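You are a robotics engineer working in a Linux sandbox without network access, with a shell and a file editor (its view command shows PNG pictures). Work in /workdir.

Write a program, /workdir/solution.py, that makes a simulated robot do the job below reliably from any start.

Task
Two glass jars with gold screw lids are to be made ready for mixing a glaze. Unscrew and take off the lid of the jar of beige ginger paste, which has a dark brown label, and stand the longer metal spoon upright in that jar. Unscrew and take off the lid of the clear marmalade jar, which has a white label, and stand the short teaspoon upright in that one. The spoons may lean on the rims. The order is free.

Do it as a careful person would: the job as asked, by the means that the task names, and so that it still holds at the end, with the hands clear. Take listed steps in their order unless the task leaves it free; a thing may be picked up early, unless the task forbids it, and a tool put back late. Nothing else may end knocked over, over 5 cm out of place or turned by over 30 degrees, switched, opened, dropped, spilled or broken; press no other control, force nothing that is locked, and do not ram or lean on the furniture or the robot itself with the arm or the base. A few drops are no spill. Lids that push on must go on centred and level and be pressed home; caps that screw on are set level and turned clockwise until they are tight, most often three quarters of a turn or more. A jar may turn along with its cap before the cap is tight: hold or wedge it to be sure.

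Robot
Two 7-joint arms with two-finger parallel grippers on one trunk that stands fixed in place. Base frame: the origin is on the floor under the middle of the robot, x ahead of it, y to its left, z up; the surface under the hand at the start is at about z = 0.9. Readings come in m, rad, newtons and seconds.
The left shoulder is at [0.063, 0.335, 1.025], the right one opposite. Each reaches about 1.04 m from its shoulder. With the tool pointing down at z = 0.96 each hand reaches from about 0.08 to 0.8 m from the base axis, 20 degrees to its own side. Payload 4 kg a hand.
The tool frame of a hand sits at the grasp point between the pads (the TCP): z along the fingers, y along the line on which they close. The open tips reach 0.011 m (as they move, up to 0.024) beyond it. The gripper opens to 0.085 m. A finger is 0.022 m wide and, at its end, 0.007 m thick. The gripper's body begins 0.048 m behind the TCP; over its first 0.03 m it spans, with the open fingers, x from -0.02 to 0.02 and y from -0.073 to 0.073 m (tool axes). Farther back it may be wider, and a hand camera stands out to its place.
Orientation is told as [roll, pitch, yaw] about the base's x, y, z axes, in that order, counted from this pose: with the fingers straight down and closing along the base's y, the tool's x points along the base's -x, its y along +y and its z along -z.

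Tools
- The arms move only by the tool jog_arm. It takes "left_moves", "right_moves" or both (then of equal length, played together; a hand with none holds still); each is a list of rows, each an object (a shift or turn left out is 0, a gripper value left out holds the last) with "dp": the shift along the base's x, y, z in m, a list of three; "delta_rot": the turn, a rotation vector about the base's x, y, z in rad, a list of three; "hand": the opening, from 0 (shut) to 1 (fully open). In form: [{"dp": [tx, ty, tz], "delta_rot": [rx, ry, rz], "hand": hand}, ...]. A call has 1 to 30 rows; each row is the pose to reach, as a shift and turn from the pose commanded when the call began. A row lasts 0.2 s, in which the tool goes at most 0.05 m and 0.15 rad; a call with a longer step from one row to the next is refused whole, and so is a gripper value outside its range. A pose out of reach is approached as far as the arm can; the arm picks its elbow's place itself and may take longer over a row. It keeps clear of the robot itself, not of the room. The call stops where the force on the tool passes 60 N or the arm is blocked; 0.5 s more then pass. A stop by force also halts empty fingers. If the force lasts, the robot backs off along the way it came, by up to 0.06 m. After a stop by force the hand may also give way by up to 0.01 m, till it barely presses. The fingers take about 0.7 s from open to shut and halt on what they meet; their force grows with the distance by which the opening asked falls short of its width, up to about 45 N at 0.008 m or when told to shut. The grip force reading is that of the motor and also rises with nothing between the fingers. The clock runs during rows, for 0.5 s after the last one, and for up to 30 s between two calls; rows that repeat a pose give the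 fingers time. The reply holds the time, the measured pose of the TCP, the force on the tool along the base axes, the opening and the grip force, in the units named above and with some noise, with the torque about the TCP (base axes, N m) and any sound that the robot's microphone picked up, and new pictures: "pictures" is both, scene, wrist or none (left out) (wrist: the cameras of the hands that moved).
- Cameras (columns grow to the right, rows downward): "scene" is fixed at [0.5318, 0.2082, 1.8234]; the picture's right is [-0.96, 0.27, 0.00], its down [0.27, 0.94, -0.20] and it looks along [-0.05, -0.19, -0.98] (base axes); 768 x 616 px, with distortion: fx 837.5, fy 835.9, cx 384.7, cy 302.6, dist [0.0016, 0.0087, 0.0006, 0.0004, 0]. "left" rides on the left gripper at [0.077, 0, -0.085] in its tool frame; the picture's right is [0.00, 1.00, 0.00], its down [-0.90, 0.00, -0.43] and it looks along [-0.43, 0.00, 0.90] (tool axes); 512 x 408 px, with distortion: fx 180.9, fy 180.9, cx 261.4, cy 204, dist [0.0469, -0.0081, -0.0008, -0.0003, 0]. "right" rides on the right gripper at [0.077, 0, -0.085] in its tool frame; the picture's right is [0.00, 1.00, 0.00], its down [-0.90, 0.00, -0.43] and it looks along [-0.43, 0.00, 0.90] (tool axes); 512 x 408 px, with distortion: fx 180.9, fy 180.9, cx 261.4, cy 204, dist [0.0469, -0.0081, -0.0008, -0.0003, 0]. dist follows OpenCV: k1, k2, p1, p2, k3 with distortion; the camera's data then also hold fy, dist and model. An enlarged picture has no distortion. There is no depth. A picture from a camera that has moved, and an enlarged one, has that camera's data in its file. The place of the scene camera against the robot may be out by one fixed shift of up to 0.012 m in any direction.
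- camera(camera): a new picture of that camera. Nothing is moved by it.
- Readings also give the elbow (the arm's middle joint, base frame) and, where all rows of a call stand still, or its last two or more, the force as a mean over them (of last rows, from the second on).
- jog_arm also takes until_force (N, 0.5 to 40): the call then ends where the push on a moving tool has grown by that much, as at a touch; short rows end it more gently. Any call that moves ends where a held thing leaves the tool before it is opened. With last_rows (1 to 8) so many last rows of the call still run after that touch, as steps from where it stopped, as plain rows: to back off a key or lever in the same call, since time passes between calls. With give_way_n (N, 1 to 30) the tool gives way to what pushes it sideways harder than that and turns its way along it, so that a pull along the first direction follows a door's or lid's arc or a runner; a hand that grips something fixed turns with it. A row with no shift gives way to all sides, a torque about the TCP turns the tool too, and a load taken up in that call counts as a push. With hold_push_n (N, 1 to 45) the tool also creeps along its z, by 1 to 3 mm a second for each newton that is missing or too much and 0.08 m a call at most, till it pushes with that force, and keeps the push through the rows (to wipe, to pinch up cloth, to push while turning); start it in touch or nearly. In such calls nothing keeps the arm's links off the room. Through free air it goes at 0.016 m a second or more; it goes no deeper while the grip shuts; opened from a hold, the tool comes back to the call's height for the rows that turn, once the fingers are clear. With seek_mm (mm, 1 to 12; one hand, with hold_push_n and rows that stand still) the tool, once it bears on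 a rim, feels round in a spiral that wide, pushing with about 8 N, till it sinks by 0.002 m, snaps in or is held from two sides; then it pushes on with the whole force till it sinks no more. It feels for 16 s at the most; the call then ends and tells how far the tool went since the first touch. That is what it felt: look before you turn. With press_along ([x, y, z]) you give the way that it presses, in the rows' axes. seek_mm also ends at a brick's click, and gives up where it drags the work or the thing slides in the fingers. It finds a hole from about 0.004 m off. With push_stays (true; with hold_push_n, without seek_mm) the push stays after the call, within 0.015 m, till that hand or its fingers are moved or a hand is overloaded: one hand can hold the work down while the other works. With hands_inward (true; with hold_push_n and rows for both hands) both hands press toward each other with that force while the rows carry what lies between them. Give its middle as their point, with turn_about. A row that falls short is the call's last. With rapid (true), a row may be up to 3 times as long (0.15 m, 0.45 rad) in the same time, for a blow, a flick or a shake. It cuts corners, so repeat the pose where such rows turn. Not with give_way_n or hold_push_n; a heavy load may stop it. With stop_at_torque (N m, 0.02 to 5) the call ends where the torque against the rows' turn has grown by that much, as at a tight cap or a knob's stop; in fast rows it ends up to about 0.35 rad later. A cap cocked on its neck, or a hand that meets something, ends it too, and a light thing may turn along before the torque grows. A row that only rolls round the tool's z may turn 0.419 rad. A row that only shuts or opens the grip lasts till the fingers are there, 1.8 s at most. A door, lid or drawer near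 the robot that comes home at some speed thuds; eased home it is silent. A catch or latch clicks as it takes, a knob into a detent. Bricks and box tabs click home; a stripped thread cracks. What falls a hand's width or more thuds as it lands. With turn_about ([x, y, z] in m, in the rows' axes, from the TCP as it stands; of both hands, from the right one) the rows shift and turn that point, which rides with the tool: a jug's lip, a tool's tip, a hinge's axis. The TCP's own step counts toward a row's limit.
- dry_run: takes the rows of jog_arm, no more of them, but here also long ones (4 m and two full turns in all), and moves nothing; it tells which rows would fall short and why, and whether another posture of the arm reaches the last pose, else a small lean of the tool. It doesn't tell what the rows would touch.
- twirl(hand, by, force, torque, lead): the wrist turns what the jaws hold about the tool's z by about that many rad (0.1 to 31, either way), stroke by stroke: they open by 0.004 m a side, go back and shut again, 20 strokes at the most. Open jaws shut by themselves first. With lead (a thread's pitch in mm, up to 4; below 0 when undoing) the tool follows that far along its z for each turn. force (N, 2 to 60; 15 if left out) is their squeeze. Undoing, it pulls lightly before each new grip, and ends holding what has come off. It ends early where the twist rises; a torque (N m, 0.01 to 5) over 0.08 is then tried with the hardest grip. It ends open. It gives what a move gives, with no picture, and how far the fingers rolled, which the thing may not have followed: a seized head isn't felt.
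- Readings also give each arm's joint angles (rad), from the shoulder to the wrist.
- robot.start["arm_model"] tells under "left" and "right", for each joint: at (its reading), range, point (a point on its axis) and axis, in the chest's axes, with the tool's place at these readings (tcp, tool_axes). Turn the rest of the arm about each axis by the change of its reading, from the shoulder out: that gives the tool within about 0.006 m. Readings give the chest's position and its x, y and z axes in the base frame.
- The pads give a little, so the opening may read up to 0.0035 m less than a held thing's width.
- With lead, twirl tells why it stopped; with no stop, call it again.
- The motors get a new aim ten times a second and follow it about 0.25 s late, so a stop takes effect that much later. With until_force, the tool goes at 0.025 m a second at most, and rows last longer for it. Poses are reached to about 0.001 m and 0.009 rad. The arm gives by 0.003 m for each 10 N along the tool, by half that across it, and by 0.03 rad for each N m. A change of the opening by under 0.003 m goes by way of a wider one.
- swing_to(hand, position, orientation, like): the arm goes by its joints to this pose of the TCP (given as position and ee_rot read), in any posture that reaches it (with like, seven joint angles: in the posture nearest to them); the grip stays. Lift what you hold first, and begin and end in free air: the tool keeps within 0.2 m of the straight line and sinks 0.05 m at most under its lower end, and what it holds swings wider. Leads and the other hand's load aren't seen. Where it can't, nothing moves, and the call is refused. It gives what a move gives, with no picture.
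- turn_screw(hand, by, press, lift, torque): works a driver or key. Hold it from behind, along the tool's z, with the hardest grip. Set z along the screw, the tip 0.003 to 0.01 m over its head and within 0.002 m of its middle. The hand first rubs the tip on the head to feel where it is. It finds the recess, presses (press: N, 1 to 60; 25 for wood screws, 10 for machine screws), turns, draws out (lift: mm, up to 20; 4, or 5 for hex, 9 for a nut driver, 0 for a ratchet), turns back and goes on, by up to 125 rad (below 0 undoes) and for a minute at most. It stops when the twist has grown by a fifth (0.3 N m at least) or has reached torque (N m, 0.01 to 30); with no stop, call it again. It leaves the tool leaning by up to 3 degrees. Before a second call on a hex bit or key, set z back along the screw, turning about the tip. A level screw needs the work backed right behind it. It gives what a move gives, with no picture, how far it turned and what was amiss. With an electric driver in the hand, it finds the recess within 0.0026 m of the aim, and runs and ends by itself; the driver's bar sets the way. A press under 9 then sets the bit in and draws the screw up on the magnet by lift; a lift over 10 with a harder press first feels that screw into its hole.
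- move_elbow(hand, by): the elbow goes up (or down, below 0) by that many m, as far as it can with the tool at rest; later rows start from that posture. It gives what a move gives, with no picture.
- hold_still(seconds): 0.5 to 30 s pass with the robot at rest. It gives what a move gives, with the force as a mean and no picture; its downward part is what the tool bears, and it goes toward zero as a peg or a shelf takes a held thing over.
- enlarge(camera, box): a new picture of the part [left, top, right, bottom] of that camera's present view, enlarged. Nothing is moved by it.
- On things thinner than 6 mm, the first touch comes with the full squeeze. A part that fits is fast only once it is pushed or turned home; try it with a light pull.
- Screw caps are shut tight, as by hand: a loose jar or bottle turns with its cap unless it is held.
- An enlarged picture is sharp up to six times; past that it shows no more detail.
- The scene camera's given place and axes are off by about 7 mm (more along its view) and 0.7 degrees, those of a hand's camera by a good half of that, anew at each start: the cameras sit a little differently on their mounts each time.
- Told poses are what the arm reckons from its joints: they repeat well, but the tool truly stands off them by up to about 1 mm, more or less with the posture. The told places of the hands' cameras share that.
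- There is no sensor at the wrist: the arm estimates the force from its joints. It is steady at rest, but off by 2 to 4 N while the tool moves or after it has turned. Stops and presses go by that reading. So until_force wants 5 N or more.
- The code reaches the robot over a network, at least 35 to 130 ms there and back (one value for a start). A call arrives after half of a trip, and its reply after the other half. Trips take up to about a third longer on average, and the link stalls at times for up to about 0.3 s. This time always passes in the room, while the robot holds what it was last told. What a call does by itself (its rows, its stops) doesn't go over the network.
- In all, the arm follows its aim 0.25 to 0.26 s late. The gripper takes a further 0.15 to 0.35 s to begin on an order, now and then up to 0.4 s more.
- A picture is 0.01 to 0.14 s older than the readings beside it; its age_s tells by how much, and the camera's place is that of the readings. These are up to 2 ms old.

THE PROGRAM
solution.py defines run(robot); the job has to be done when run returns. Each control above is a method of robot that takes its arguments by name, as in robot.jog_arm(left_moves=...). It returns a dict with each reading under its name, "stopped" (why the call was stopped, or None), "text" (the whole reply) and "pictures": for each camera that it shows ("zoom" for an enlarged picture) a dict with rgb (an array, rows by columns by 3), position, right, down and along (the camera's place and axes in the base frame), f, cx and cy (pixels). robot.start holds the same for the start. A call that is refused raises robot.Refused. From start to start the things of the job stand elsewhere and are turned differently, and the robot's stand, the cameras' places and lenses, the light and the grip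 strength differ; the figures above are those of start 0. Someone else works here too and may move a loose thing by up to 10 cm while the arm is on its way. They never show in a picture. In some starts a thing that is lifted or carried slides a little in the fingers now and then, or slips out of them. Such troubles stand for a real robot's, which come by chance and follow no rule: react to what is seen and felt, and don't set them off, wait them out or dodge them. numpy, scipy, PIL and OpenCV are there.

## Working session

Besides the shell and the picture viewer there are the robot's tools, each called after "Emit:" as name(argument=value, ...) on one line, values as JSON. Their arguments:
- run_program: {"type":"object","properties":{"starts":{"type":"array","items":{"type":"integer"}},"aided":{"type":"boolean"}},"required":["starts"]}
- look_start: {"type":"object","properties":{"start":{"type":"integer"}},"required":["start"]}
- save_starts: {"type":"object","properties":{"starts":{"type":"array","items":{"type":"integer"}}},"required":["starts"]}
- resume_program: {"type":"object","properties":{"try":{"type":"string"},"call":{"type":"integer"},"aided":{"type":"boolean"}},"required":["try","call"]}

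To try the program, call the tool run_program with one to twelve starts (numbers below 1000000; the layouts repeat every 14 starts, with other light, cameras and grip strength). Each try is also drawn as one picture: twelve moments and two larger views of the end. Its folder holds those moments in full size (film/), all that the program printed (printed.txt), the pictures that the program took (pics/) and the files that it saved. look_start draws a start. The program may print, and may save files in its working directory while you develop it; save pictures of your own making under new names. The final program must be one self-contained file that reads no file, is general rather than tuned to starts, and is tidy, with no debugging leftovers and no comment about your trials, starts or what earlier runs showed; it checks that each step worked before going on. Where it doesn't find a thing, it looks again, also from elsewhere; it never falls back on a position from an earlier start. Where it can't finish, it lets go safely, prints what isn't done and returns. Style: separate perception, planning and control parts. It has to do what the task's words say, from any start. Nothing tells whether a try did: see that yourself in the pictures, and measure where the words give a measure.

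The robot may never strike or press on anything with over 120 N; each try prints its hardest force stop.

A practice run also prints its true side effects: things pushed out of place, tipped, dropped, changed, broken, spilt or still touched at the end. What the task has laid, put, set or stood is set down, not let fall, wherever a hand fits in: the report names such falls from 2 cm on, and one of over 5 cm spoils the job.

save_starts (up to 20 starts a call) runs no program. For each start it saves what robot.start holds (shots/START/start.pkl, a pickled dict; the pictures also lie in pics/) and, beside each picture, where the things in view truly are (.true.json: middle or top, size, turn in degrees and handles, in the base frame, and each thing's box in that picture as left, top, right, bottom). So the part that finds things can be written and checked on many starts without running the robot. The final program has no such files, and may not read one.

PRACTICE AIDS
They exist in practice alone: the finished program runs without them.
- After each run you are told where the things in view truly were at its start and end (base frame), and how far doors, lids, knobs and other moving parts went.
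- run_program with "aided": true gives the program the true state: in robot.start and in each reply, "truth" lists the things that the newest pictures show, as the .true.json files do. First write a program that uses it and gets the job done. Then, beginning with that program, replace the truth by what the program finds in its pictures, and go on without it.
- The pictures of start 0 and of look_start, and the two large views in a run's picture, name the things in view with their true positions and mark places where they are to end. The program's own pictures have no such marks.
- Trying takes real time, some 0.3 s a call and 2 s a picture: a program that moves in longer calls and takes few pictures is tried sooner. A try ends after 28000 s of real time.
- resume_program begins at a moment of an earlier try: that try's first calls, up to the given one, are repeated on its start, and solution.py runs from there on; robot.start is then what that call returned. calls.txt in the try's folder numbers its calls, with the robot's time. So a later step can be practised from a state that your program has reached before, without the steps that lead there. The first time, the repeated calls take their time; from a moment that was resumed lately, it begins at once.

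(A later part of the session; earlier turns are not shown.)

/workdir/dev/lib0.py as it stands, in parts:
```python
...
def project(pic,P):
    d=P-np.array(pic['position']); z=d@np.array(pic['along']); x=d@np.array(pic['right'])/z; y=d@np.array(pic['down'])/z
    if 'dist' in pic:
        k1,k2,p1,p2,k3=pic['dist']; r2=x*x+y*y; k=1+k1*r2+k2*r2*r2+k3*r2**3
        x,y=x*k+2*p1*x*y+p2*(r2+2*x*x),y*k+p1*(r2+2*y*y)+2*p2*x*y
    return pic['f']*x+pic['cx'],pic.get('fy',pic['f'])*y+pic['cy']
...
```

View /workdir/dev/v.png

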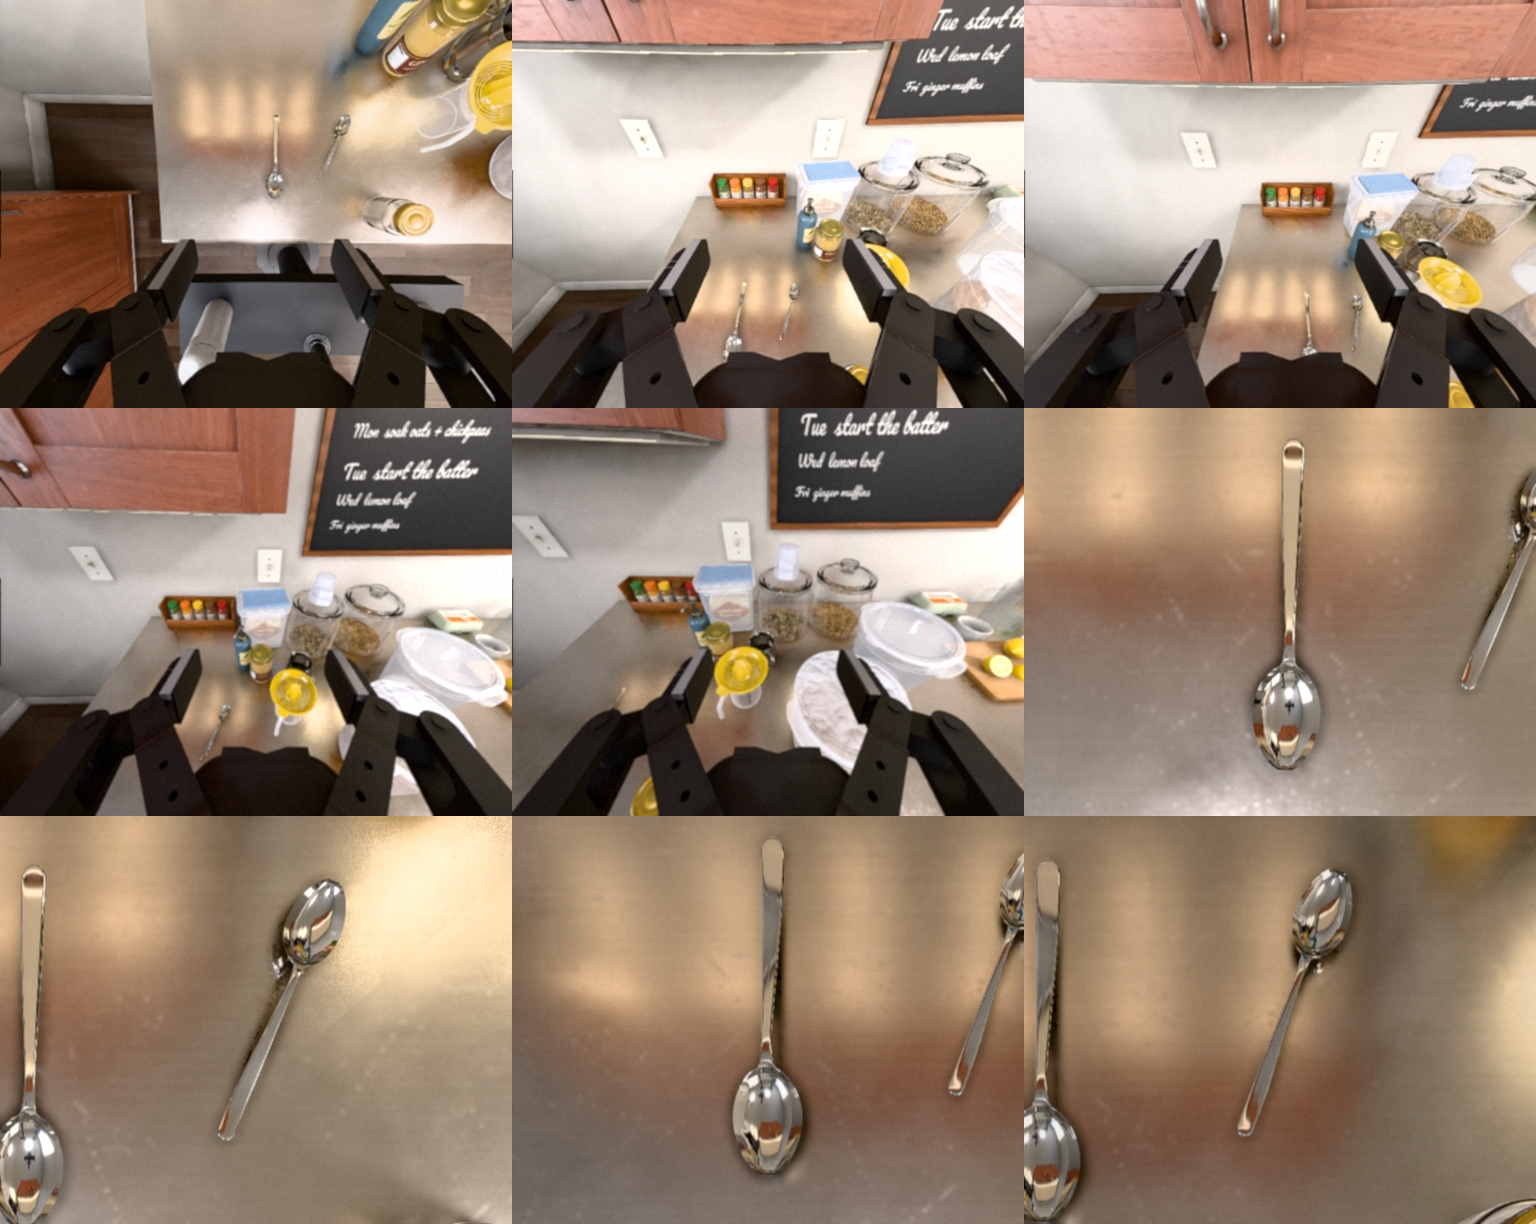

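Emit:
run_program(starts=[14,16,17,18,5,6,7,8,9,11,12,13], aided=true)

```text
start 14: the program ran to its end; ended at 74 s after 74 calls; force stops 0; side effects: none; picture: runs/009_start14/film.png
truly, at the start (base frame, m): ginger paste jar middle [0.586, -0.057, 0.962], turned 157.0 degrees; spoon middle [0.495, 0.267, 0.909], turned -5.0 degrees; orange marmalade jar middle [0.376, -0.042, 0.951], turned 160.0 degrees; teaspoon middle [0.437, 0.046, 0.907], turned 2.0 degrees; lid middle [0.376, -0.042, 0.999], turned 160.0 degrees; yellow citrus reamer middle [0.574, -0.187, 1.03], turned -90.0 degrees; gold jar lid middle [0.586, -0.057, 1.022], turned 157.0 degrees; batter tub lid middle [0.473, -0.385, 1.105], turned -90.0 degrees; juicer cup middle [0.566, -0.187, 0.961], turned -90.0 degrees; batter tub middle [0.473, -0.385, 1.003], turned -90.0 degrees; hand soap pump middle [0.725, -0.036, 1.091], slid to -0.0 (shut 0.0, open 0.012); steel milk jug middle [0.669, -0.236, 0.947], turned -150.0 degrees; hand soap bottle middle [0.733, -0.04, 0.986], turned -65.0 degrees; front lid clip middle [0.788, -0.116, 1.1], turned to 0.0 degrees (shut 0.0, open 110.0)
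truly, at the end (base frame, m): ginger paste jar middle [0.586, -0.057, 0.962], turned 157.0 degrees; spoon middle [0.495, 0.267, 0.909], turned -5.0 degrees; ginger jar top [0.586, -0.057, 0.905], turned 157.0 degrees; orange marmalade jar middle [0.376, -0.042, 0.951], turned 160.0 degrees; teaspoon middle [0.437, 0.046, 0.907], turned 2.0 degrees; batter tub lid middle [0.473, -0.385, 1.105], turned -90.0 degrees; batter tub middle [0.473, -0.385, 1.003], turned -90.0 degrees; yellow citrus reamer middle [0.574, -0.187, 1.03], turned -90.0 degrees; spare tub lid middle [0.627, -0.559, 1.107], turned -90.0 degrees; lid middle [0.376, -0.042, 0.999], turned 160.0 degrees; juicer cup middle [0.566, -0.187, 0.961], turned -90.0 degrees; spare tub middle [0.627, -0.562, 1.004], turned -90.0 degrees; gold jar lid middle [0.586, -0.057, 1.022], turned 157.0 degrees
truly, parts that move: hand soap pump slides from 0 (shut) to 12 (open) mm: -0 at the start, -0 to -0 on the way, -0 at the end; front lid clip turns from 0 (shut) to 110 (open) degrees: 0 at the start, 0 to 0 on the way, 0 at the end; right wall cupboard door turns from 0 (shut) to 108 (open) degrees: 0 at the start, 0 to 0 on the way, 0 at the end; left lid clip turns from 0 (shut) to 110 (open) degrees: 0 at the start, 0 to 0 on the way, 0 at the end
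left drift 1.1
right drift 1.09
t 73.7

start 16: the program ran to its end; ended at 79 s after 75 calls; force stops 0; side effects: none; picture: runs/009_start16/film.png
truly, at the start (base frame, m): ginger paste jar middle [0.744, -0.153, 0.962], turned -70.0 degrees; spoon middle [0.406, 0.197, 0.909], turned -111.0 degrees; ginger jar top [0.744, -0.153, 0.905], turned -70.0 degrees; orange marmalade jar middle [0.433, -0.218, 0.951], turned 129.0 degrees; teaspoon middle [0.536, -0.071, 0.907], turned 28.0 degrees; jam jar top [0.433, -0.218, 0.904], turned 129.0 degrees; lid middle [0.433, -0.218, 0.999], turned 129.0 degrees; batter tub lid middle [0.523, -0.435, 1.105], turned -90.0 degrees; batter tub middle [0.523, -0.435, 1.003], turned -90.0 degrees; yellow citrus reamer middle [0.624, -0.237, 1.03], turned -90.0 degrees; juicer cup middle [0.616, -0.237, 0.961], turned -90.0 degrees; hand soap pump middle [0.775, -0.086, 1.091], slid to -0.0 (shut 0.0, open 0.012); gold jar lid middle [0.744, -0.153, 1.022], turned -70.0 degrees
truly, at the end (base frame, m): ginger paste jar middle [0.744, -0.153, 0.962], turned -70.0 degrees; spoon middle [0.406, 0.197, 0.909], turned -111.0 degrees; ginger jar top [0.744, -0.153, 0.905], turned -70.0 degrees; orange marmalade jar middle [0.433, -0.218, 0.951], turned 129.0 degrees; teaspoon middle [0.536, -0.071, 0.907], turned 28.0 degrees; batter tub lid middle [0.523, -0.435, 1.105], turned -90.0 degrees; lid middle [0.433, -0.218, 0.999], turned 129.0 degrees; batter tub middle [0.523, -0.435, 1.003], turned -90.0 degrees; yellow citrus reamer middle [0.624, -0.237, 1.03], turned -90.0 degrees; juicer cup middle [0.616, -0.237, 0.961], turned -90.0 degrees; spare tub lid middle [0.677, -0.609, 1.107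], turned -90.0 degrees
truly, parts that move: hand soap pump slides from 0 (shut) to 12 (open) mm: -0 at the start, -0 to -0 on the way, -0 at the end; front lid clip turns from 0 (shut) to 110 (open) degrees: 0 at the start, 0 to 0 on the way, 0 at the end
left drift 1.1
right drift 1.1
t 79.0

start 17: the program ran to its end; ended at 78 s after 73 calls; force stops 0; side effects: none; picture: runs/009_start17/film.png
truly, at the start (base frame, m): ginger paste jar middle [0.694, -0.103, 0.962], turned -70.0 degrees; spoon middle [0.712, 0.122, 0.909], turned 80.0 degrees; ginger jar top [0.694, -0.103, 0.905], turned -70.0 degrees; orange marmalade jar middle [0.329, -0.215, 0.951], turned 83.0 degrees; teaspoon middle [0.563, -0.004, 0.907], turned -16.0 degrees; jam jar top [0.329, -0.215, 0.904], turned 83.0 degrees; batter tub lid middle [0.473, -0.385, 1.105], turned -90.0 degrees; lid middle [0.329, -0.215, 0.999], turned 83.0 degrees; batter tub middle [0.473, -0.385, 1.003], turned -90.0 degrees; yellow citrus reamer middle [0.574, -0.187, 1.03], turned -90.0 degrees; juicer cup middle [0.566, -0.187, 0.961], turned -90.0 degrees; hand soap pump middle [0.725, -0.036, 1.091], slid to -0.0 (shut 0.0, open 0.012); spare tub lid middle [0.627, -0.559, 1.107], turned -90.0 degrees; steel milk jug middle [0.669, -0.236, 0.947], turned -150.0 degrees; gold jar lid middle [0.694, -0.103, 1.022], turned -70.0 degrees; spare tub middle [0.627, -0.562, 1.004], turned -90.0 degrees
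truly, at the end (base frame, m): ginger paste jar middle [0.694, -0.103, 0.962], turned -70.0 degrees; spoon middle [0.712, 0.122, 0.909], turned 80.0 degrees; ginger jar top [0.694, -0.103, 0.905], turned -70.0 degrees; orange marmalade jar middle [0.329, -0.215, 0.951], turned 83.0 degrees; teaspoon middle [0.563, -0.004, 0.907], turned -16.0 degrees; batter tub lid middle [0.473, -0.385, 1.105], turned -90.0 degrees; lid middle [0.329, -0.215, 0.999], turned 83.0 degrees; batter tub middle [0.473, -0.385, 1.003], turned -90.0 degrees; yellow citrus reamer middle [0.574, -0.187, 1.03], turned -90.0 degrees; spare tub lid middle [0.627, -0.559, 1.107], turned -90.0 degrees; juicer cup middle [0.566, -0.187, 0.961], turned -90.0 degrees; spare tub middle [0.627, -0.562, 1.004], turned -90.0 degrees
truly, parts that move: hand soap pump slides from 0 (shut) to 12 (open) mm: -0 at the start, -0 to -0 on the way, -0 at the end; left lid clip turns from 0 (shut) to 110 (open) degrees: 0 at the start, 0 to 0 on the way, 0 at the end; front lid clip turns from 0 (shut) to 110 (open) degrees: 0 at the start, 0 to 0 on the way, 0 at the end; right wall cupboard door turns from 0 (shut) to 108 (open) degrees: 0 at the start, 0 to 0 on the way, 0 at the end
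left drift 1.1
right drift 1.1
t 78.4

start 18: the program ran to its end; ended at 85 s after 76 calls; force stops 0; side effects: none; picture: runs/009_start18/film.png
truly, at the start (base frame, m): ginger paste jar middle [0.644, -0.153, 0.962], turned -70.0 degrees; spoon middle [0.486, 0.121, 0.909], turned 98.0 degrees; ginger jar top [0.644, -0.153, 0.905], turned -70.0 degrees; orange marmalade jar middle [0.393, -0.177, 0.951], turned -85.0 degrees; teaspoon middle [0.443, -0.071, 0.907], turned 23.0 degrees; jam jar top [0.393, -0.177, 0.904], turned -85.0 degrees; batter tub lid middle [0.423, -0.435, 1.105], turned -90.0 degrees; lid middle [0.393, -0.177, 0.999], turned -85.0 degrees; yellow citrus reamer middle [0.524, -0.237, 1.03], turned -90.0 degrees; batter tub middle [0.423, -0.435, 1.003], turned -90.0 degrees; juicer cup middle [0.516, -0.237, 0.961], turned -90.0 degrees; gold jar lid middle [0.644, -0.153, 1.022], turned -70.0 degrees; steel milk jug middle [0.619, -0.286, 0.947], turned -150.0 degrees; hand soap pump middle [0.675, -0.086, 1.091], slid to -0.0 (shut 0.0, open 0.012); front lid clip middle [0.738, -0.166, 1.1], turned to 0.0 degrees (shut 0.0, open 110.0); spare tub lid middle [0.577, -0.609, 1.107], turned -90.0 degrees
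truly, at the end (base frame, m): ginger paste jar middle [0.644, -0.153, 0.962], turned -70.0 degrees; spoon middle [0.486, 0.121, 0.909], turned 98.0 degrees; ginger jar top [0.644, -0.153, 0.905], turned -70.0 degrees; orange marmalade jar middle [0.393, -0.177, 0.951], turned -85.0 degrees; teaspoon middle [0.443, -0.071, 0.907], turned 23.0 degrees; jam jar top [0.393, -0.177, 0.904], turned -85.0 degrees; batter tub lid middle [0.423, -0.435, 1.105], turned -90.0 degrees; batter tub middle [0.423, -0.435, 1.003], turned -90.0 degrees; lid middle [0.393, -0.177, 0.999], turned -85.0 degrees; yellow citrus reamer middle [0.524, -0.237, 1.03], turned -90.0 degrees; juicer cup middle [0.516, -0.237, 0.961], turned -90.0 degrees; spare tub lid middle [0.577, -0.609, 1.107], turned -90.0 degrees; gold jar lid middle [0.644, -0.153, 1.022], turned -70.0 degrees; steel milk jug middle [0.619, -0.286, 0.947], turned -150.0 degrees; spare tub middle [0.577, -0.612, 1.004], turned -90.0 degrees; hand soap pump middle [0.675, -0.086, 1.091], slid to -0.0 (shut 0.0, open 0.012)
truly, parts that move: hand soap pump slides from 0 (shut) to 12 (open) mm: -0 at the start, -0 to -0 on the way, -0 at the end; front lid clip turns from 0 (shut) to 110 (open) degrees: 0 at the start, 0 to 0 on the way, 0 at the end; left lid clip turns from 0 (shut) to 110 (open) degrees: 0 at the start, 0 to 0 on the way, 0 at the end; right wall cupboard door turns from 0 (shut) to 108 (open) degrees: 0 at the start, 0 to 0 on the way, 0 at the end
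left drift 1.09
right drift 1.1
t 84.5

start 5: the program ran to its end; ended at 80 s after 74 calls; force stops 0; side effects: none; picture: runs/009_start5/film.png
truly, at the start (base frame, m): ginger paste jar middle [0.542, -0.012, 0.962], turned -166.0 degrees; spoon middle [0.587, 0.201, 0.909], turned 112.0 degrees; orange marmalade jar middle [0.4, -0.106, 0.951], turned 48.0 degrees; teaspoon middle [0.454, 0.204, 0.907], turned 55.0 degrees; jam jar top [0.4, -0.106, 0.904], turned 48.0 degrees; lid middle [0.4, -0.106, 0.999], turned 48.0 degrees; gold jar lid middle [0.542, -0.012, 1.022], turned -166.0 degrees; batter tub lid middle [0.473, -0.385, 1.105], turned -90.0 degrees; yellow citrus reamer middle [0.574, -0.187, 1.03], turned -90.0 degrees; juicer cup middle [0.566, -0.187, 0.961], turned -90.0 degrees; batter tub middle [0.473, -0.385, 1.003], turned -90.0 degrees; hand soap pump middle [0.725, -0.036, 1.091], slid to -0.0 (shut 0.0, open 0.012); steel milk jug middle [0.669, -0.236, 0.947], turned -150.0 degrees; hand soap bottle middle [0.733, -0.04, 0.986], turned -65.0 degrees
truly, at the end (base frame, m): ginger paste jar middle [0.542, -0.012, 0.962], turned -166.0 degrees; spoon middle [0.587, 0.201, 0.909], turned 112.0 degrees; ginger jar top [0.542, -0.012, 0.905], turned -166.0 degrees; orange marmalade jar middle [0.4, -0.106, 0.951], turned 48.0 degrees; teaspoon middle [0.454, 0.204, 0.907], turned 55.0 degrees; batter tub lid middle [0.473, -0.385, 1.105], turned -90.0 degrees; batter tub middle [0.473, -0.385, 1.003], turned -90.0 degrees; lid middle [0.4, -0.106, 0.999], turned 48.0 degrees; yellow citrus reamer middle [0.574, -0.187, 1.03], turned -90.0 degrees; spare tub lid middle [0.627, -0.559, 1.107], turned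 -90.0 degrees; juicer cup middle [0.566, -0.187, 0.961], turned -90.0 degrees; spare tub middle [0.627, -0.562, 1.004], turned -90.0 degrees; gold jar lid middle [0.542, -0.012, 1.022], turned -166.0 degrees
truly, parts that move: hand soap pump slides from 0 (shut) to 12 (open) mm: -0 at the start, -0 to -0 on the way, -0 at the end; front lid clip turns from 0 (shut) to 110 (open) degrees: 0 at the start, 0 to 0 on the way, 0 at the end; right wall cupboard door turns from 0 (shut) to 108 (open) degrees: 0 at the start, 0 to 0 on the way, 0 at the end; left lid clip turns from 0 (shut) to 110 (open) degrees: 0 at the start, 0 to 0 on the way, 0 at the end
left drift 1.1
right drift 1.1
t 80.2

start 6: the program ran to its end; ended at 80 s after 74 calls; force stops 0; side effects: none; picture: runs/009_start6/film.png
truly, at the start (base frame, m): ginger paste jar middle [0.673, 0.009, 0.962], turned 105.0 degrees; spoon middle [0.498, 0.28, 0.909], turned 113.0 degrees; ginger jar top [0.673, 0.009, 0.905], turned 105.0 degrees; orange marmalade jar middle [0.346, -0.189, 0.951], turned 30.0 degrees; teaspoon middle [0.353, -0.002, 0.907], turned 126.0 degrees; jam jar top [0.346, -0.189, 0.904], turned 30.0 degrees; lid middle [0.346, -0.189, 0.999], turned 30.0 degrees; batter tub lid middle [0.473, -0.435, 1.105], turned -90.0 degrees; yellow citrus reamer middle [0.574, -0.237, 1.03], turned -90.0 degrees; batter tub middle [0.473, -0.435, 1.003], turned -90.0 degrees; juicer cup middle [0.566, -0.236, 0.961], turned -90.0 degrees; hand soap pump middle [0.725, -0.086, 1.091], slid to -0.0 (shut 0.0, open 0.012); steel milk jug middle [0.669, -0.286, 0.947], turned -150.0 degrees; gold jar lid middle [0.673, 0.009, 1.022], turned 105.0 degrees; front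 lid clip middle [0.788, -0.166, 1.1], turned to 0.0 degrees (shut 0.0, open 110.0); hand soap bottle middle [0.733, -0.09, 0.986], turned -65.0 degrees
truly, at the end (base frame, m): ginger paste jar middle [0.673, 0.009, 0.962], turned 105.0 degrees; spoon middle [0.498, 0.28, 0.909], turned 113.0 degrees; ginger jar top [0.673, 0.009, 0.905], turned 105.0 degrees; orange marmalade jar middle [0.346, -0.189, 0.951], turned 30.0 degrees; teaspoon middle [0.353, -0.002, 0.907], turned 126.0 degrees; batter tub lid middle [0.473, -0.435, 1.105], turned -90.0 degrees; batter tub middle [0.473, -0.435, 1.003], turned -90.0 degrees; lid middle [0.346, -0.189, 0.999], turned 30.0 degrees; yellow citrus reamer middle [0.574, -0.237, 1.03], turned -90.0 degrees; juicer cup middle [0.566, -0.236, 0.961], turned -90.0 degrees; spare tub lid middle [0.627, -0.609, 1.107], turned -90.0 degrees
truly, parts that move: hand soap pump slides from 0 (shut) to 12 (open) mm: -0 at the start, -0 to -0 on the way, -0 at the end; front lid clip turns from 0 (shut) to 110 (open) degrees: 0 at the start, 0 to 0 on the way, 0 at the end; left lid clip turns from 0 (shut) to 110 (open) degrees: 0 at the start, 0 to 0 on the way, 0 at the end
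left drift 1.1
right drift 1.1
t 79.8

start 7: the program ran to its end; ended at 76 s after 75 calls; force stops 0; side effects: none; picture: runs/009_start7/film.png
truly, at the start (base frame, m): ginger paste jar middle [0.658, -0.061, 0.962], turned 60.0 degrees; spoon middle [0.717, 0.102, 0.909], turned -154.0 degrees; ginger jar top [0.658, -0.061, 0.905], turned 60.0 degrees; orange marmalade jar middle [0.459, -0.174, 0.951], turned 72.0 degrees; teaspoon middle [0.539, 0.22, 0.907], turned -169.0 degrees; jam jar top [0.459, -0.174, 0.904], turned 72.0 degrees; lid middle [0.459, -0.174, 0.999], turned 72.0 degrees; batter tub lid middle [0.523, -0.385, 1.105], turned -90.0 degrees; gold jar lid middle [0.658, -0.061, 1.022], turned 60.0 degrees; batter tub middle [0.523, -0.385, 1.003], turned -90.0 degrees; yellow citrus reamer middle [0.624, -0.187, 1.03], turned -90.0 degrees; juicer cup middle [0.616, -0.187, 0.961], turned -90.0 degrees; hand soap pump middle [0.775, -0.036, 1.091], slid to -0.0 (shut 0.0, open 0.012)
truly, at the end (base frame, m): ginger paste jar middle [0.658, -0.061, 0.962], turned 60.0 degrees; spoon middle [0.717, 0.102, 0.909], turned -154.0 degrees; ginger jar top [0.658, -0.061, 0.905], turned 60.0 degrees; orange marmalade jar middle [0.459, -0.174, 0.951], turned 72.0 degrees; teaspoon middle [0.539, 0.22, 0.907], turned -169.0 degrees; batter tub lid middle [0.523, -0.385, 1.105], turned -90.0 degrees; batter tub middle [0.523, -0.385, 1.003], turned -90.0 degrees; lid middle [0.459, -0.174, 0.999], turned 72.0 degrees; yellow citrus reamer middle [0.624, -0.187, 1.03], turned -90.0 degrees; spare tub lid middle [0.677, -0.559, 1.107], turned -90.0 degrees; juicer cup middle [0.616, -0.187, 0.961], turned -90.0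 degrees
truly, parts that move: hand soap pump slides from 0 (shut) to 12 (open) mm: -0 at the start, -0 to -0 on the way, -0 at the end; front lid clip turns from 0 (shut) to 110 (open) degrees: 0 at the start, 0 to 0 on the way, 0 at the end
left drift 1.1
right drift 1.09
t 75.7

start 8: the program ran to its end; ended at 82 s after 74 calls; force stops 0; side effects: none; picture: runs/009_start8/film.png
truly, at the start (base frame, m): ginger paste jar middle [0.661, -0.023, 0.962], turned -16.0 degrees; spoon middle [0.56, 0.195, 0.909], turned -86.0 degrees; ginger jar top [0.661, -0.023, 0.905], turned -16.0 degrees; orange marmalade jar middle [0.381, -0.188, 0.951], turned 106.0 degrees; teaspoon middle [0.681, 0.144, 0.907], turned -75.0 degrees; jam jar top [0.381, -0.188, 0.904], turned 106.0 degrees; lid middle [0.381, -0.188, 0.999], turned 106.0 degrees; batter tub lid middle [0.523, -0.385, 1.105], turned -90.0 degrees; batter tub middle [0.523, -0.385, 1.003], turned -90.0 degrees; yellow citrus reamer middle [0.624, -0.187, 1.03], turned -90.0 degrees; juicer cup middle [0.616, -0.186, 0.961], turned -90.0 degrees; gold jar lid middle [0.661, -0.023, 1.022], turned -16.0 degrees; steel milk jug middle [0.719, -0.236, 0.947], turned -150.0 degrees; hand soap pump middle [0.775, -0.036, 1.091], slid to -0.0 (shut 0.0, open 0.012); spare tub lid middle [0.677, -0.559, 1.107], turned -90.0 degrees; front lid clip middle [0.838, -0.116, 1.1], turned to 0.0 degrees (shut 0.0, open 110.0)
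truly, at the end (base frame, m): ginger paste jar middle [0.661, -0.023, 0.962], turned -16.0 degrees; spoon middle [0.56, 0.195, 0.909], turned -86.0 degrees; ginger jar top [0.661, -0.023, 0.905], turned -16.0 degrees; orange marmalade jar middle [0.381, -0.188, 0.951], turned 106.0 degrees; teaspoon middle [0.681, 0.144, 0.907], turned -75.0 degrees; batter tub lid middle [0.523, -0.385, 1.105], turned -90.0 degrees; lid middle [0.381, -0.188, 0.999], turned 106.0 degrees; batter tub middle [0.523, -0.385, 1.003], turned -90.0 degrees; yellow citrus reamer middle [0.624, -0.187, 1.03], turned -90.0 degrees; spare tub lid middle [0.677, -0.559, 1.107], turned -90.0 degrees; juicer cup middle [0.616, -0.186, 0.961], turned -90.0 degrees
truly, parts that move: hand soap pump slides from 0 (shut) to 12 (open) mm: -0 at the start, -0 to -0 on the way, -0 at the end; front lid clip turns from 0 (shut) to 110 (open) degrees: 0 at the start, 0 to 0 on the way, 0 at the end
left drift 1.1
right drift 1.1
t 81.7

start 9: the program ran to its end; ended at 86 s after 75 calls; force stops 0; side effects: none; picture: runs/009_start9/film.png
truly, at the start (base frame, m): ginger paste jar middle [0.624, -0.104, 0.962], turned 114.0 degrees; spoon middle [0.412, 0.002, 0.909], turned -179.0 degrees; ginger jar top [0.624, -0.104, 0.905], turned 114.0 degrees; orange marmalade jar middle [0.419, -0.099, 0.951], turned 69.0 degrees; teaspoon middle [0.329, 0.137, 0.907], turned -64.0 degrees; lid middle [0.419, -0.099, 0.999], turned 69.0 degrees; batter tub lid middle [0.473, -0.435, 1.105], turned -90.0 degrees; yellow citrus reamer middle [0.574, -0.237, 1.03], turned -90.0 degrees; juicer cup middle [0.566, -0.237, 0.961], turned -90.0 degrees; batter tub middle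 [0.473, -0.435, 1.003], turned -90.0 degrees; gold jar lid middle [0.624, -0.104, 1.022], turned 114.0 degrees; steel milk jug middle [0.669, -0.286, 0.947], turned -150.0 degrees; hand soap pump middle [0.725, -0.086, 1.091], slid to -0.0 (shut 0.0, open 0.012); front lid clip middle [0.788, -0.166, 1.1], turned to 0.0 degrees (shut 0.0, open 110.0); hand soap bottle middle [0.733, -0.09, 0.986], turned -65.0 degrees; spare tub lid middle [0.627, -0.609, 1.107], turned -90.0 degrees
truly, at the end (base frame, m): ginger paste jar middle [0.624, -0.104, 0.962], turned 114.0 degrees; spoon middle [0.412, 0.002, 0.909], turned -179.0 degrees; ginger jar top [0.624, -0.104, 0.905], turned 114.0 degrees; orange marmalade jar middle [0.419, -0.099, 0.951], turned 69.0 degrees; teaspoon middle [0.329, 0.137, 0.907], turned -64.0 degrees; batter tub lid middle [0.473, -0.435, 1.105], turned -90.0 degrees; batter tub middle [0.473, -0.435, 1.003], turned -90.0 degrees; yellow citrus reamer middle [0.574, -0.237, 1.03], turned -90.0 degrees; lid middle [0.419, -0.099, 0.999], turned 69.0 degrees; juicer cup middle [0.566, -0.237, 0.961], turned -90.0 degrees; spare tub lid middle [0.627, -0.609, 1.107], turned -90.0 degrees; gold jar lid middle [0.624, -0.104, 1.022], turned 114.0 degrees
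truly, parts that move: hand soap pump slides from 0 (shut) to 12 (open) mm: -0 at the start, -0 to -0 on the way, -0 at the end; front lid clip turns from 0 (shut) to 110 (open) degrees: 0 at the start, 0 to 0 on the way, 0 at the end; left lid clip turns from 0 (shut) to 110 (open) degrees: 0 at the start, 0 to 0 on the way, 0 at the end
left drift 1.1
right drift 1.1
t 85.5

start 11: the program ran to its end; ended at 80 s after 74 calls; force stops 0; side effects: none; picture: runs/009_start11/film.png
truly, at the start (base frame, m): ginger paste jar middle [0.627, 0.02, 0.962], turned 114.0 degrees; spoon middle [0.555, 0.286, 0.909], turned 112.0 degrees; ginger jar top [0.627, 0.02, 0.905], turned 114.0 degrees; orange marmalade jar middle [0.478, -0.148, 0.951], turned -20.0 degrees; teaspoon middle [0.429, 0.218, 0.907], turned 48.0 degrees; jam jar top [0.478, -0.148, 0.904], turned -20.0 degrees; lid middle [0.478, -0.148, 0.999], turned -20.0 degrees; batter tub lid middle [0.523, -0.335, 1.105], turned -90.0 degrees; yellow citrus reamer middle [0.624, -0.137, 1.03], turned -90.0 degrees; batter tub middle [0.523, -0.335, 1.003], turned -90.0 degrees; juicer cup middle [0.616, -0.137, 0.961], turned -90.0 degrees; gold jar lid middle [0.627, 0.02, 1.022], turned 114.0 degrees; steel milk jug middle [0.719, -0.186, 0.947], turned -150.0 degrees; hand soap pump middle [0.775, 0.014, 1.091], slid to -0.0 (shut 0.0, open 0.012); front lid clip middle [0.838, -0.066, 1.1], turned to 0.0 degrees (shut 0.0, open 110.0); hand soap bottle middle [0.783, 0.01, 0.986], turned -65.0 degrees
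truly, at the end (base frame, m): ginger paste jar middle [0.627, 0.02, 0.962], turned 114.0 degrees; spoon middle [0.555, 0.286, 0.909], turned 112.0 degrees; ginger jar top [0.627, 0.02, 0.905], turned 114.0 degrees; orange marmalade jar middle [0.478, -0.148, 0.951], turned -20.0 degrees; teaspoon middle [0.429, 0.218, 0.907], turned 48.0 degrees; jam jar top [0.478, -0.148, 0.904], turned -20.0 degrees; batter tub lid middle [0.523, -0.335, 1.105], turned -90.0 degrees; batter tub middle [0.523, -0.335, 1.003], turned -90.0 degrees; lid middle [0.478, -0.148, 0.999], turned -20.0 degrees; spare tub lid middle [0.677, -0.509, 1.107], turned -90.0 degrees; yellow citrus reamer middle [0.624, -0.137, 1.03], turned -90.0 degrees; spare tub middle [0.677, -0.512, 1.004], turned -90.0 degrees; juicer cup middle [0.616, -0.137, 0.961], turned -90.0 degrees
truly, parts that move: hand soap pump slides from 0 (shut) to 12 (open) mm: -0 at the start, -0 to -0 on the way, -0 at the end; front lid clip turns from 0 (shut) to 110 (open) degrees: 0 at the start, 0 to 0 on the way, 0 at the end
left drift 1.1
right drift 1.1
t 79.5

start 12: the program ran to its end; ended at 77 s after 73 calls; force stops 0; side effects: none; picture: runs/009_start12/film.png
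truly, at the start (base frame, m): ginger paste jar middle [0.653, 0.048, 0.962], turned 39.0 degrees; spoon middle [0.431, 0.231, 0.909], turned 156.0 degrees; orange marmalade jar middle [0.535, -0.02, 0.951], turned -61.0 degrees; teaspoon middle [0.321, -0.031, 0.907], turned 97.0 degrees; jam jar top [0.535, -0.02, 0.904], turned -61.0 degrees; lid middle [0.535, -0.02, 0.999], turned -61.0 degrees; yellow citrus reamer middle [0.574, -0.237, 1.03], turned -90.0 degrees; batter tub lid middle [0.473, -0.435, 1.105], turned -90.0 degrees; juicer cup middle [0.566, -0.237, 0.961], turned -90.0 degrees; gold jar lid middle [0.653, 0.048, 1.022], turned 39.0 degrees; batter tub middle [0.473, -0.435, 1.003], turned -90.0 degrees; hand soap pump middle [0.725, -0.086, 1.091], slid to -0.0 (shut 0.0, open 0.012); steel milk jug middle [0.669, -0.286, 0.947], turned -150.0 degrees; hand soap bottle middle [0.733, -0.09, 0.986], turned -65.0 degrees
truly, at the end (base frame, m): ginger paste jar middle [0.653, 0.048, 0.962], turned 39.0 degrees; spoon middle [0.431, 0.231, 0.909], turned 156.0 degrees; ginger jar top [0.653, 0.048, 0.905], turned 39.0 degrees; orange marmalade jar middle [0.535, -0.02, 0.951], turned -61.0 degrees; teaspoon middle [0.321, -0.031, 0.907], turned 97.0 degrees; jam jar top [0.535, -0.02, 0.904], turned -61.0 degrees; batter tub lid middle [0.473, -0.435, 1.105], turned -90.0 degrees; batter tub middle [0.473, -0.435, 1.003], turned -90.0 degrees; yellow citrus reamer middle [0.574, -0.237, 1.03], turned -90.0 degrees; juicer cup middle [0.566, -0.237, 0.961], turned -90.0 degrees; spare tub lid middle [0.627, -0.609, 1.107], turned -90.0 degrees; lid middle [0.535, -0.02, 0.999], turned -61.0 degrees
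truly, parts that move: hand soap pump slides from 0 (shut) to 12 (open) mm: -0 at the start, -0 to -0 on the way, -0 at the end; front lid clip turns from 0 (shut) to 110 (open) degrees: 0 at the start, 0 to 0 on the way, 0 at the end; left lid clip turns from 0 (shut) to 110 (open) degrees: 0 at the start, 0 to 0 on the way, 0 at the end
left drift 1.1
right drift 1.09
t 77.2

start 13: the program ran to its end; ended at 77 s after 77 calls; force stops 0; side effects: none; picture: runs/009_start13/film.png
truly, at the start (base frame, m): ginger paste jar middle [0.669, -0.018, 0.962], turned -154.0 degrees; spoon middle [0.507, 0.151, 0.909], turned -22.0 degrees; ginger jar top [0.669, -0.018, 0.905], turned -154.0 degrees; orange marmalade jar middle [0.396, -0.213, 0.951], turned -81.0 degrees; teaspoon middle [0.45, 0.007, 0.907], turned -52.0 degrees; jam jar top [0.396, -0.213, 0.904], turned -81.0 degrees; lid middle [0.396, -0.213, 0.999], turned -82.0 degrees; batter tub lid middle [0.523, -0.385, 1.105], turned -90.0 degrees; batter tub middle [0.523, -0.385, 1.003], turned -90.0 degrees; yellow citrus reamer middle [0.624, -0.187, 1.03], turned -90.0 degrees; juicer cup middle [0.616, -0.186, 0.961], turned -90.0 degrees; gold jar lid middle [0.669, -0.018, 1.022], turned -154.0 degrees; steel milk jug middle [0.719, -0.236, 0.947], turned -150.0 degrees; hand soap pump middle [0.775, -0.036, 1.091], slid to -0.0 (shut 0.0, open 0.012); spare tub lid middle [0.677, -0.559, 1.107], turned -90.0 degrees; spare tub middle [0.677, -0.562, 1.004], turned -90.0 degrees
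truly, at the end (base frame, m): ginger paste jar middle [0.669, -0.018, 0.962], turned -154.0 degrees; spoon middle [0.507, 0.151, 0.909], turned -22.0 degrees; ginger jar top [0.669, -0.018, 0.905], turned -154.0 degrees; orange marmalade jar middle [0.396, -0.213, 0.951], turned -81.0 degrees; teaspoon middle [0.45, 0.007, 0.907], turned -52.0 degrees; jam jar top [0.396, -0.213, 0.904], turned -81.0 degrees; batter tub lid middle [0.523, -0.385, 1.105], turned -90.0 degrees; lid middle [0.396, -0.213, 0.999], turned -82.0 degrees; batter tub middle [0.523, -0.385, 1.003], turned -90.0 degrees; yellow citrus reamer middle [0.624, -0.187, 1.03], turned -90.0 degrees; spare tub lid middle [0.677, -0.559, 1.107], turned -90.0 degrees; juicer cup middle [0.616, -0.186, 0.961], turned -90.0 degrees
truly, parts that move: hand soap pump slides from 0 (shut) to 12 (open) mm: -0 at the start, -0 to -0 on the way, -0 at the end; front lid clip turns from 0 (shut) to 110 (open) degrees: 0 at the start, 0 to 0 on the way, 0 at the end
left drift 1.1
right drift 1.11
t 77.1
```

```bash
cd /workdir; ls runs | tail -14
```

```text
008_start1
008_start10
009_start11
009_start12
009_start13
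009_start14
009_start16
009_start17
009_start18
009_start5
009_start6
009_start7
009_start8
009_start9
```

```bash
cd /workdir && cat > dev/data.py <<'E'
import sys,pickle,glob,time,re; sys.path.insert(0,'/workdir/dev')
import numpy as np, cv2
np.set_printoptions(precision=3,suppress=True,linewidth=170)
FILES={int(re.search(r'start(\d+)',f).group(1)):f for f in sorted(glob.glob('/workdir/runs/00[89]_start*/survey.pkl'))}
def load(s): return pickle.load(open(FILES[s],'rb'))
def show(ims,cols=3,f='/workdir/dev/v.png'):
    h=max(i.shape[0] for i in ims); w=max(i.shape[1] for i in ims)
    ims=[np.dstack([i]*3) if i.ndim==2 else i for i in ims]
    ims=[np.pad(np.clip(i,0,255).astype('u1'),((0,h-i.shape[0]),(0,w-i.shape[1]),(0,0))) for i in ims]
    ims+=[np.zeros_like(ims[0])]*(-len(ims)%cols)
    cv2.imwrite(f,np.vstack([np.hstack(ims[i:i+cols]) for i in range(0,len(ims),cols)])[...,::-1])
E
python3 - <<'E'
import sys; sys.path.insert(0,'dev')
from data import *
from lib0 import project
ims=[]
for s,side in((1,'left'),(7,'right'),(12,'left')):
    S=[x for x in load(s)['shots'] if x['side']==side and x['tag'] in('near','far')]
    m=np.percentile([x['pic']['rgb'] for x in S],70,axis=0)
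    k=4; im=cv2.resize((255*(m[220:408,90:430]/255)**0.6).astype('u1'),None,fx=k,fy=k,interpolation=cv2.INTER_CUBIC)
    P=S[0]['pose']; g=S[0]['gap']/2
    for sg in(-1,1):
        pts=np.array([[.011,g+.007,.011],[.011,g,.011],[-.011,g,.011],[-.011,g,-.0265]])*[1,sg,1]
        u,v=project(S[0]['pic'],pts@P[:3,:3].T+P[:3,3])
        cv2.polylines(im,[np.c_[(u-90+.5)*k,(v-220+.5)*k].astype('i4')],False,(255,0,0),1)
    ims.append(im[:480]); print(g*2)
show(ims,1)
E
```

```text
0.0851
0.0851
0.0851
```

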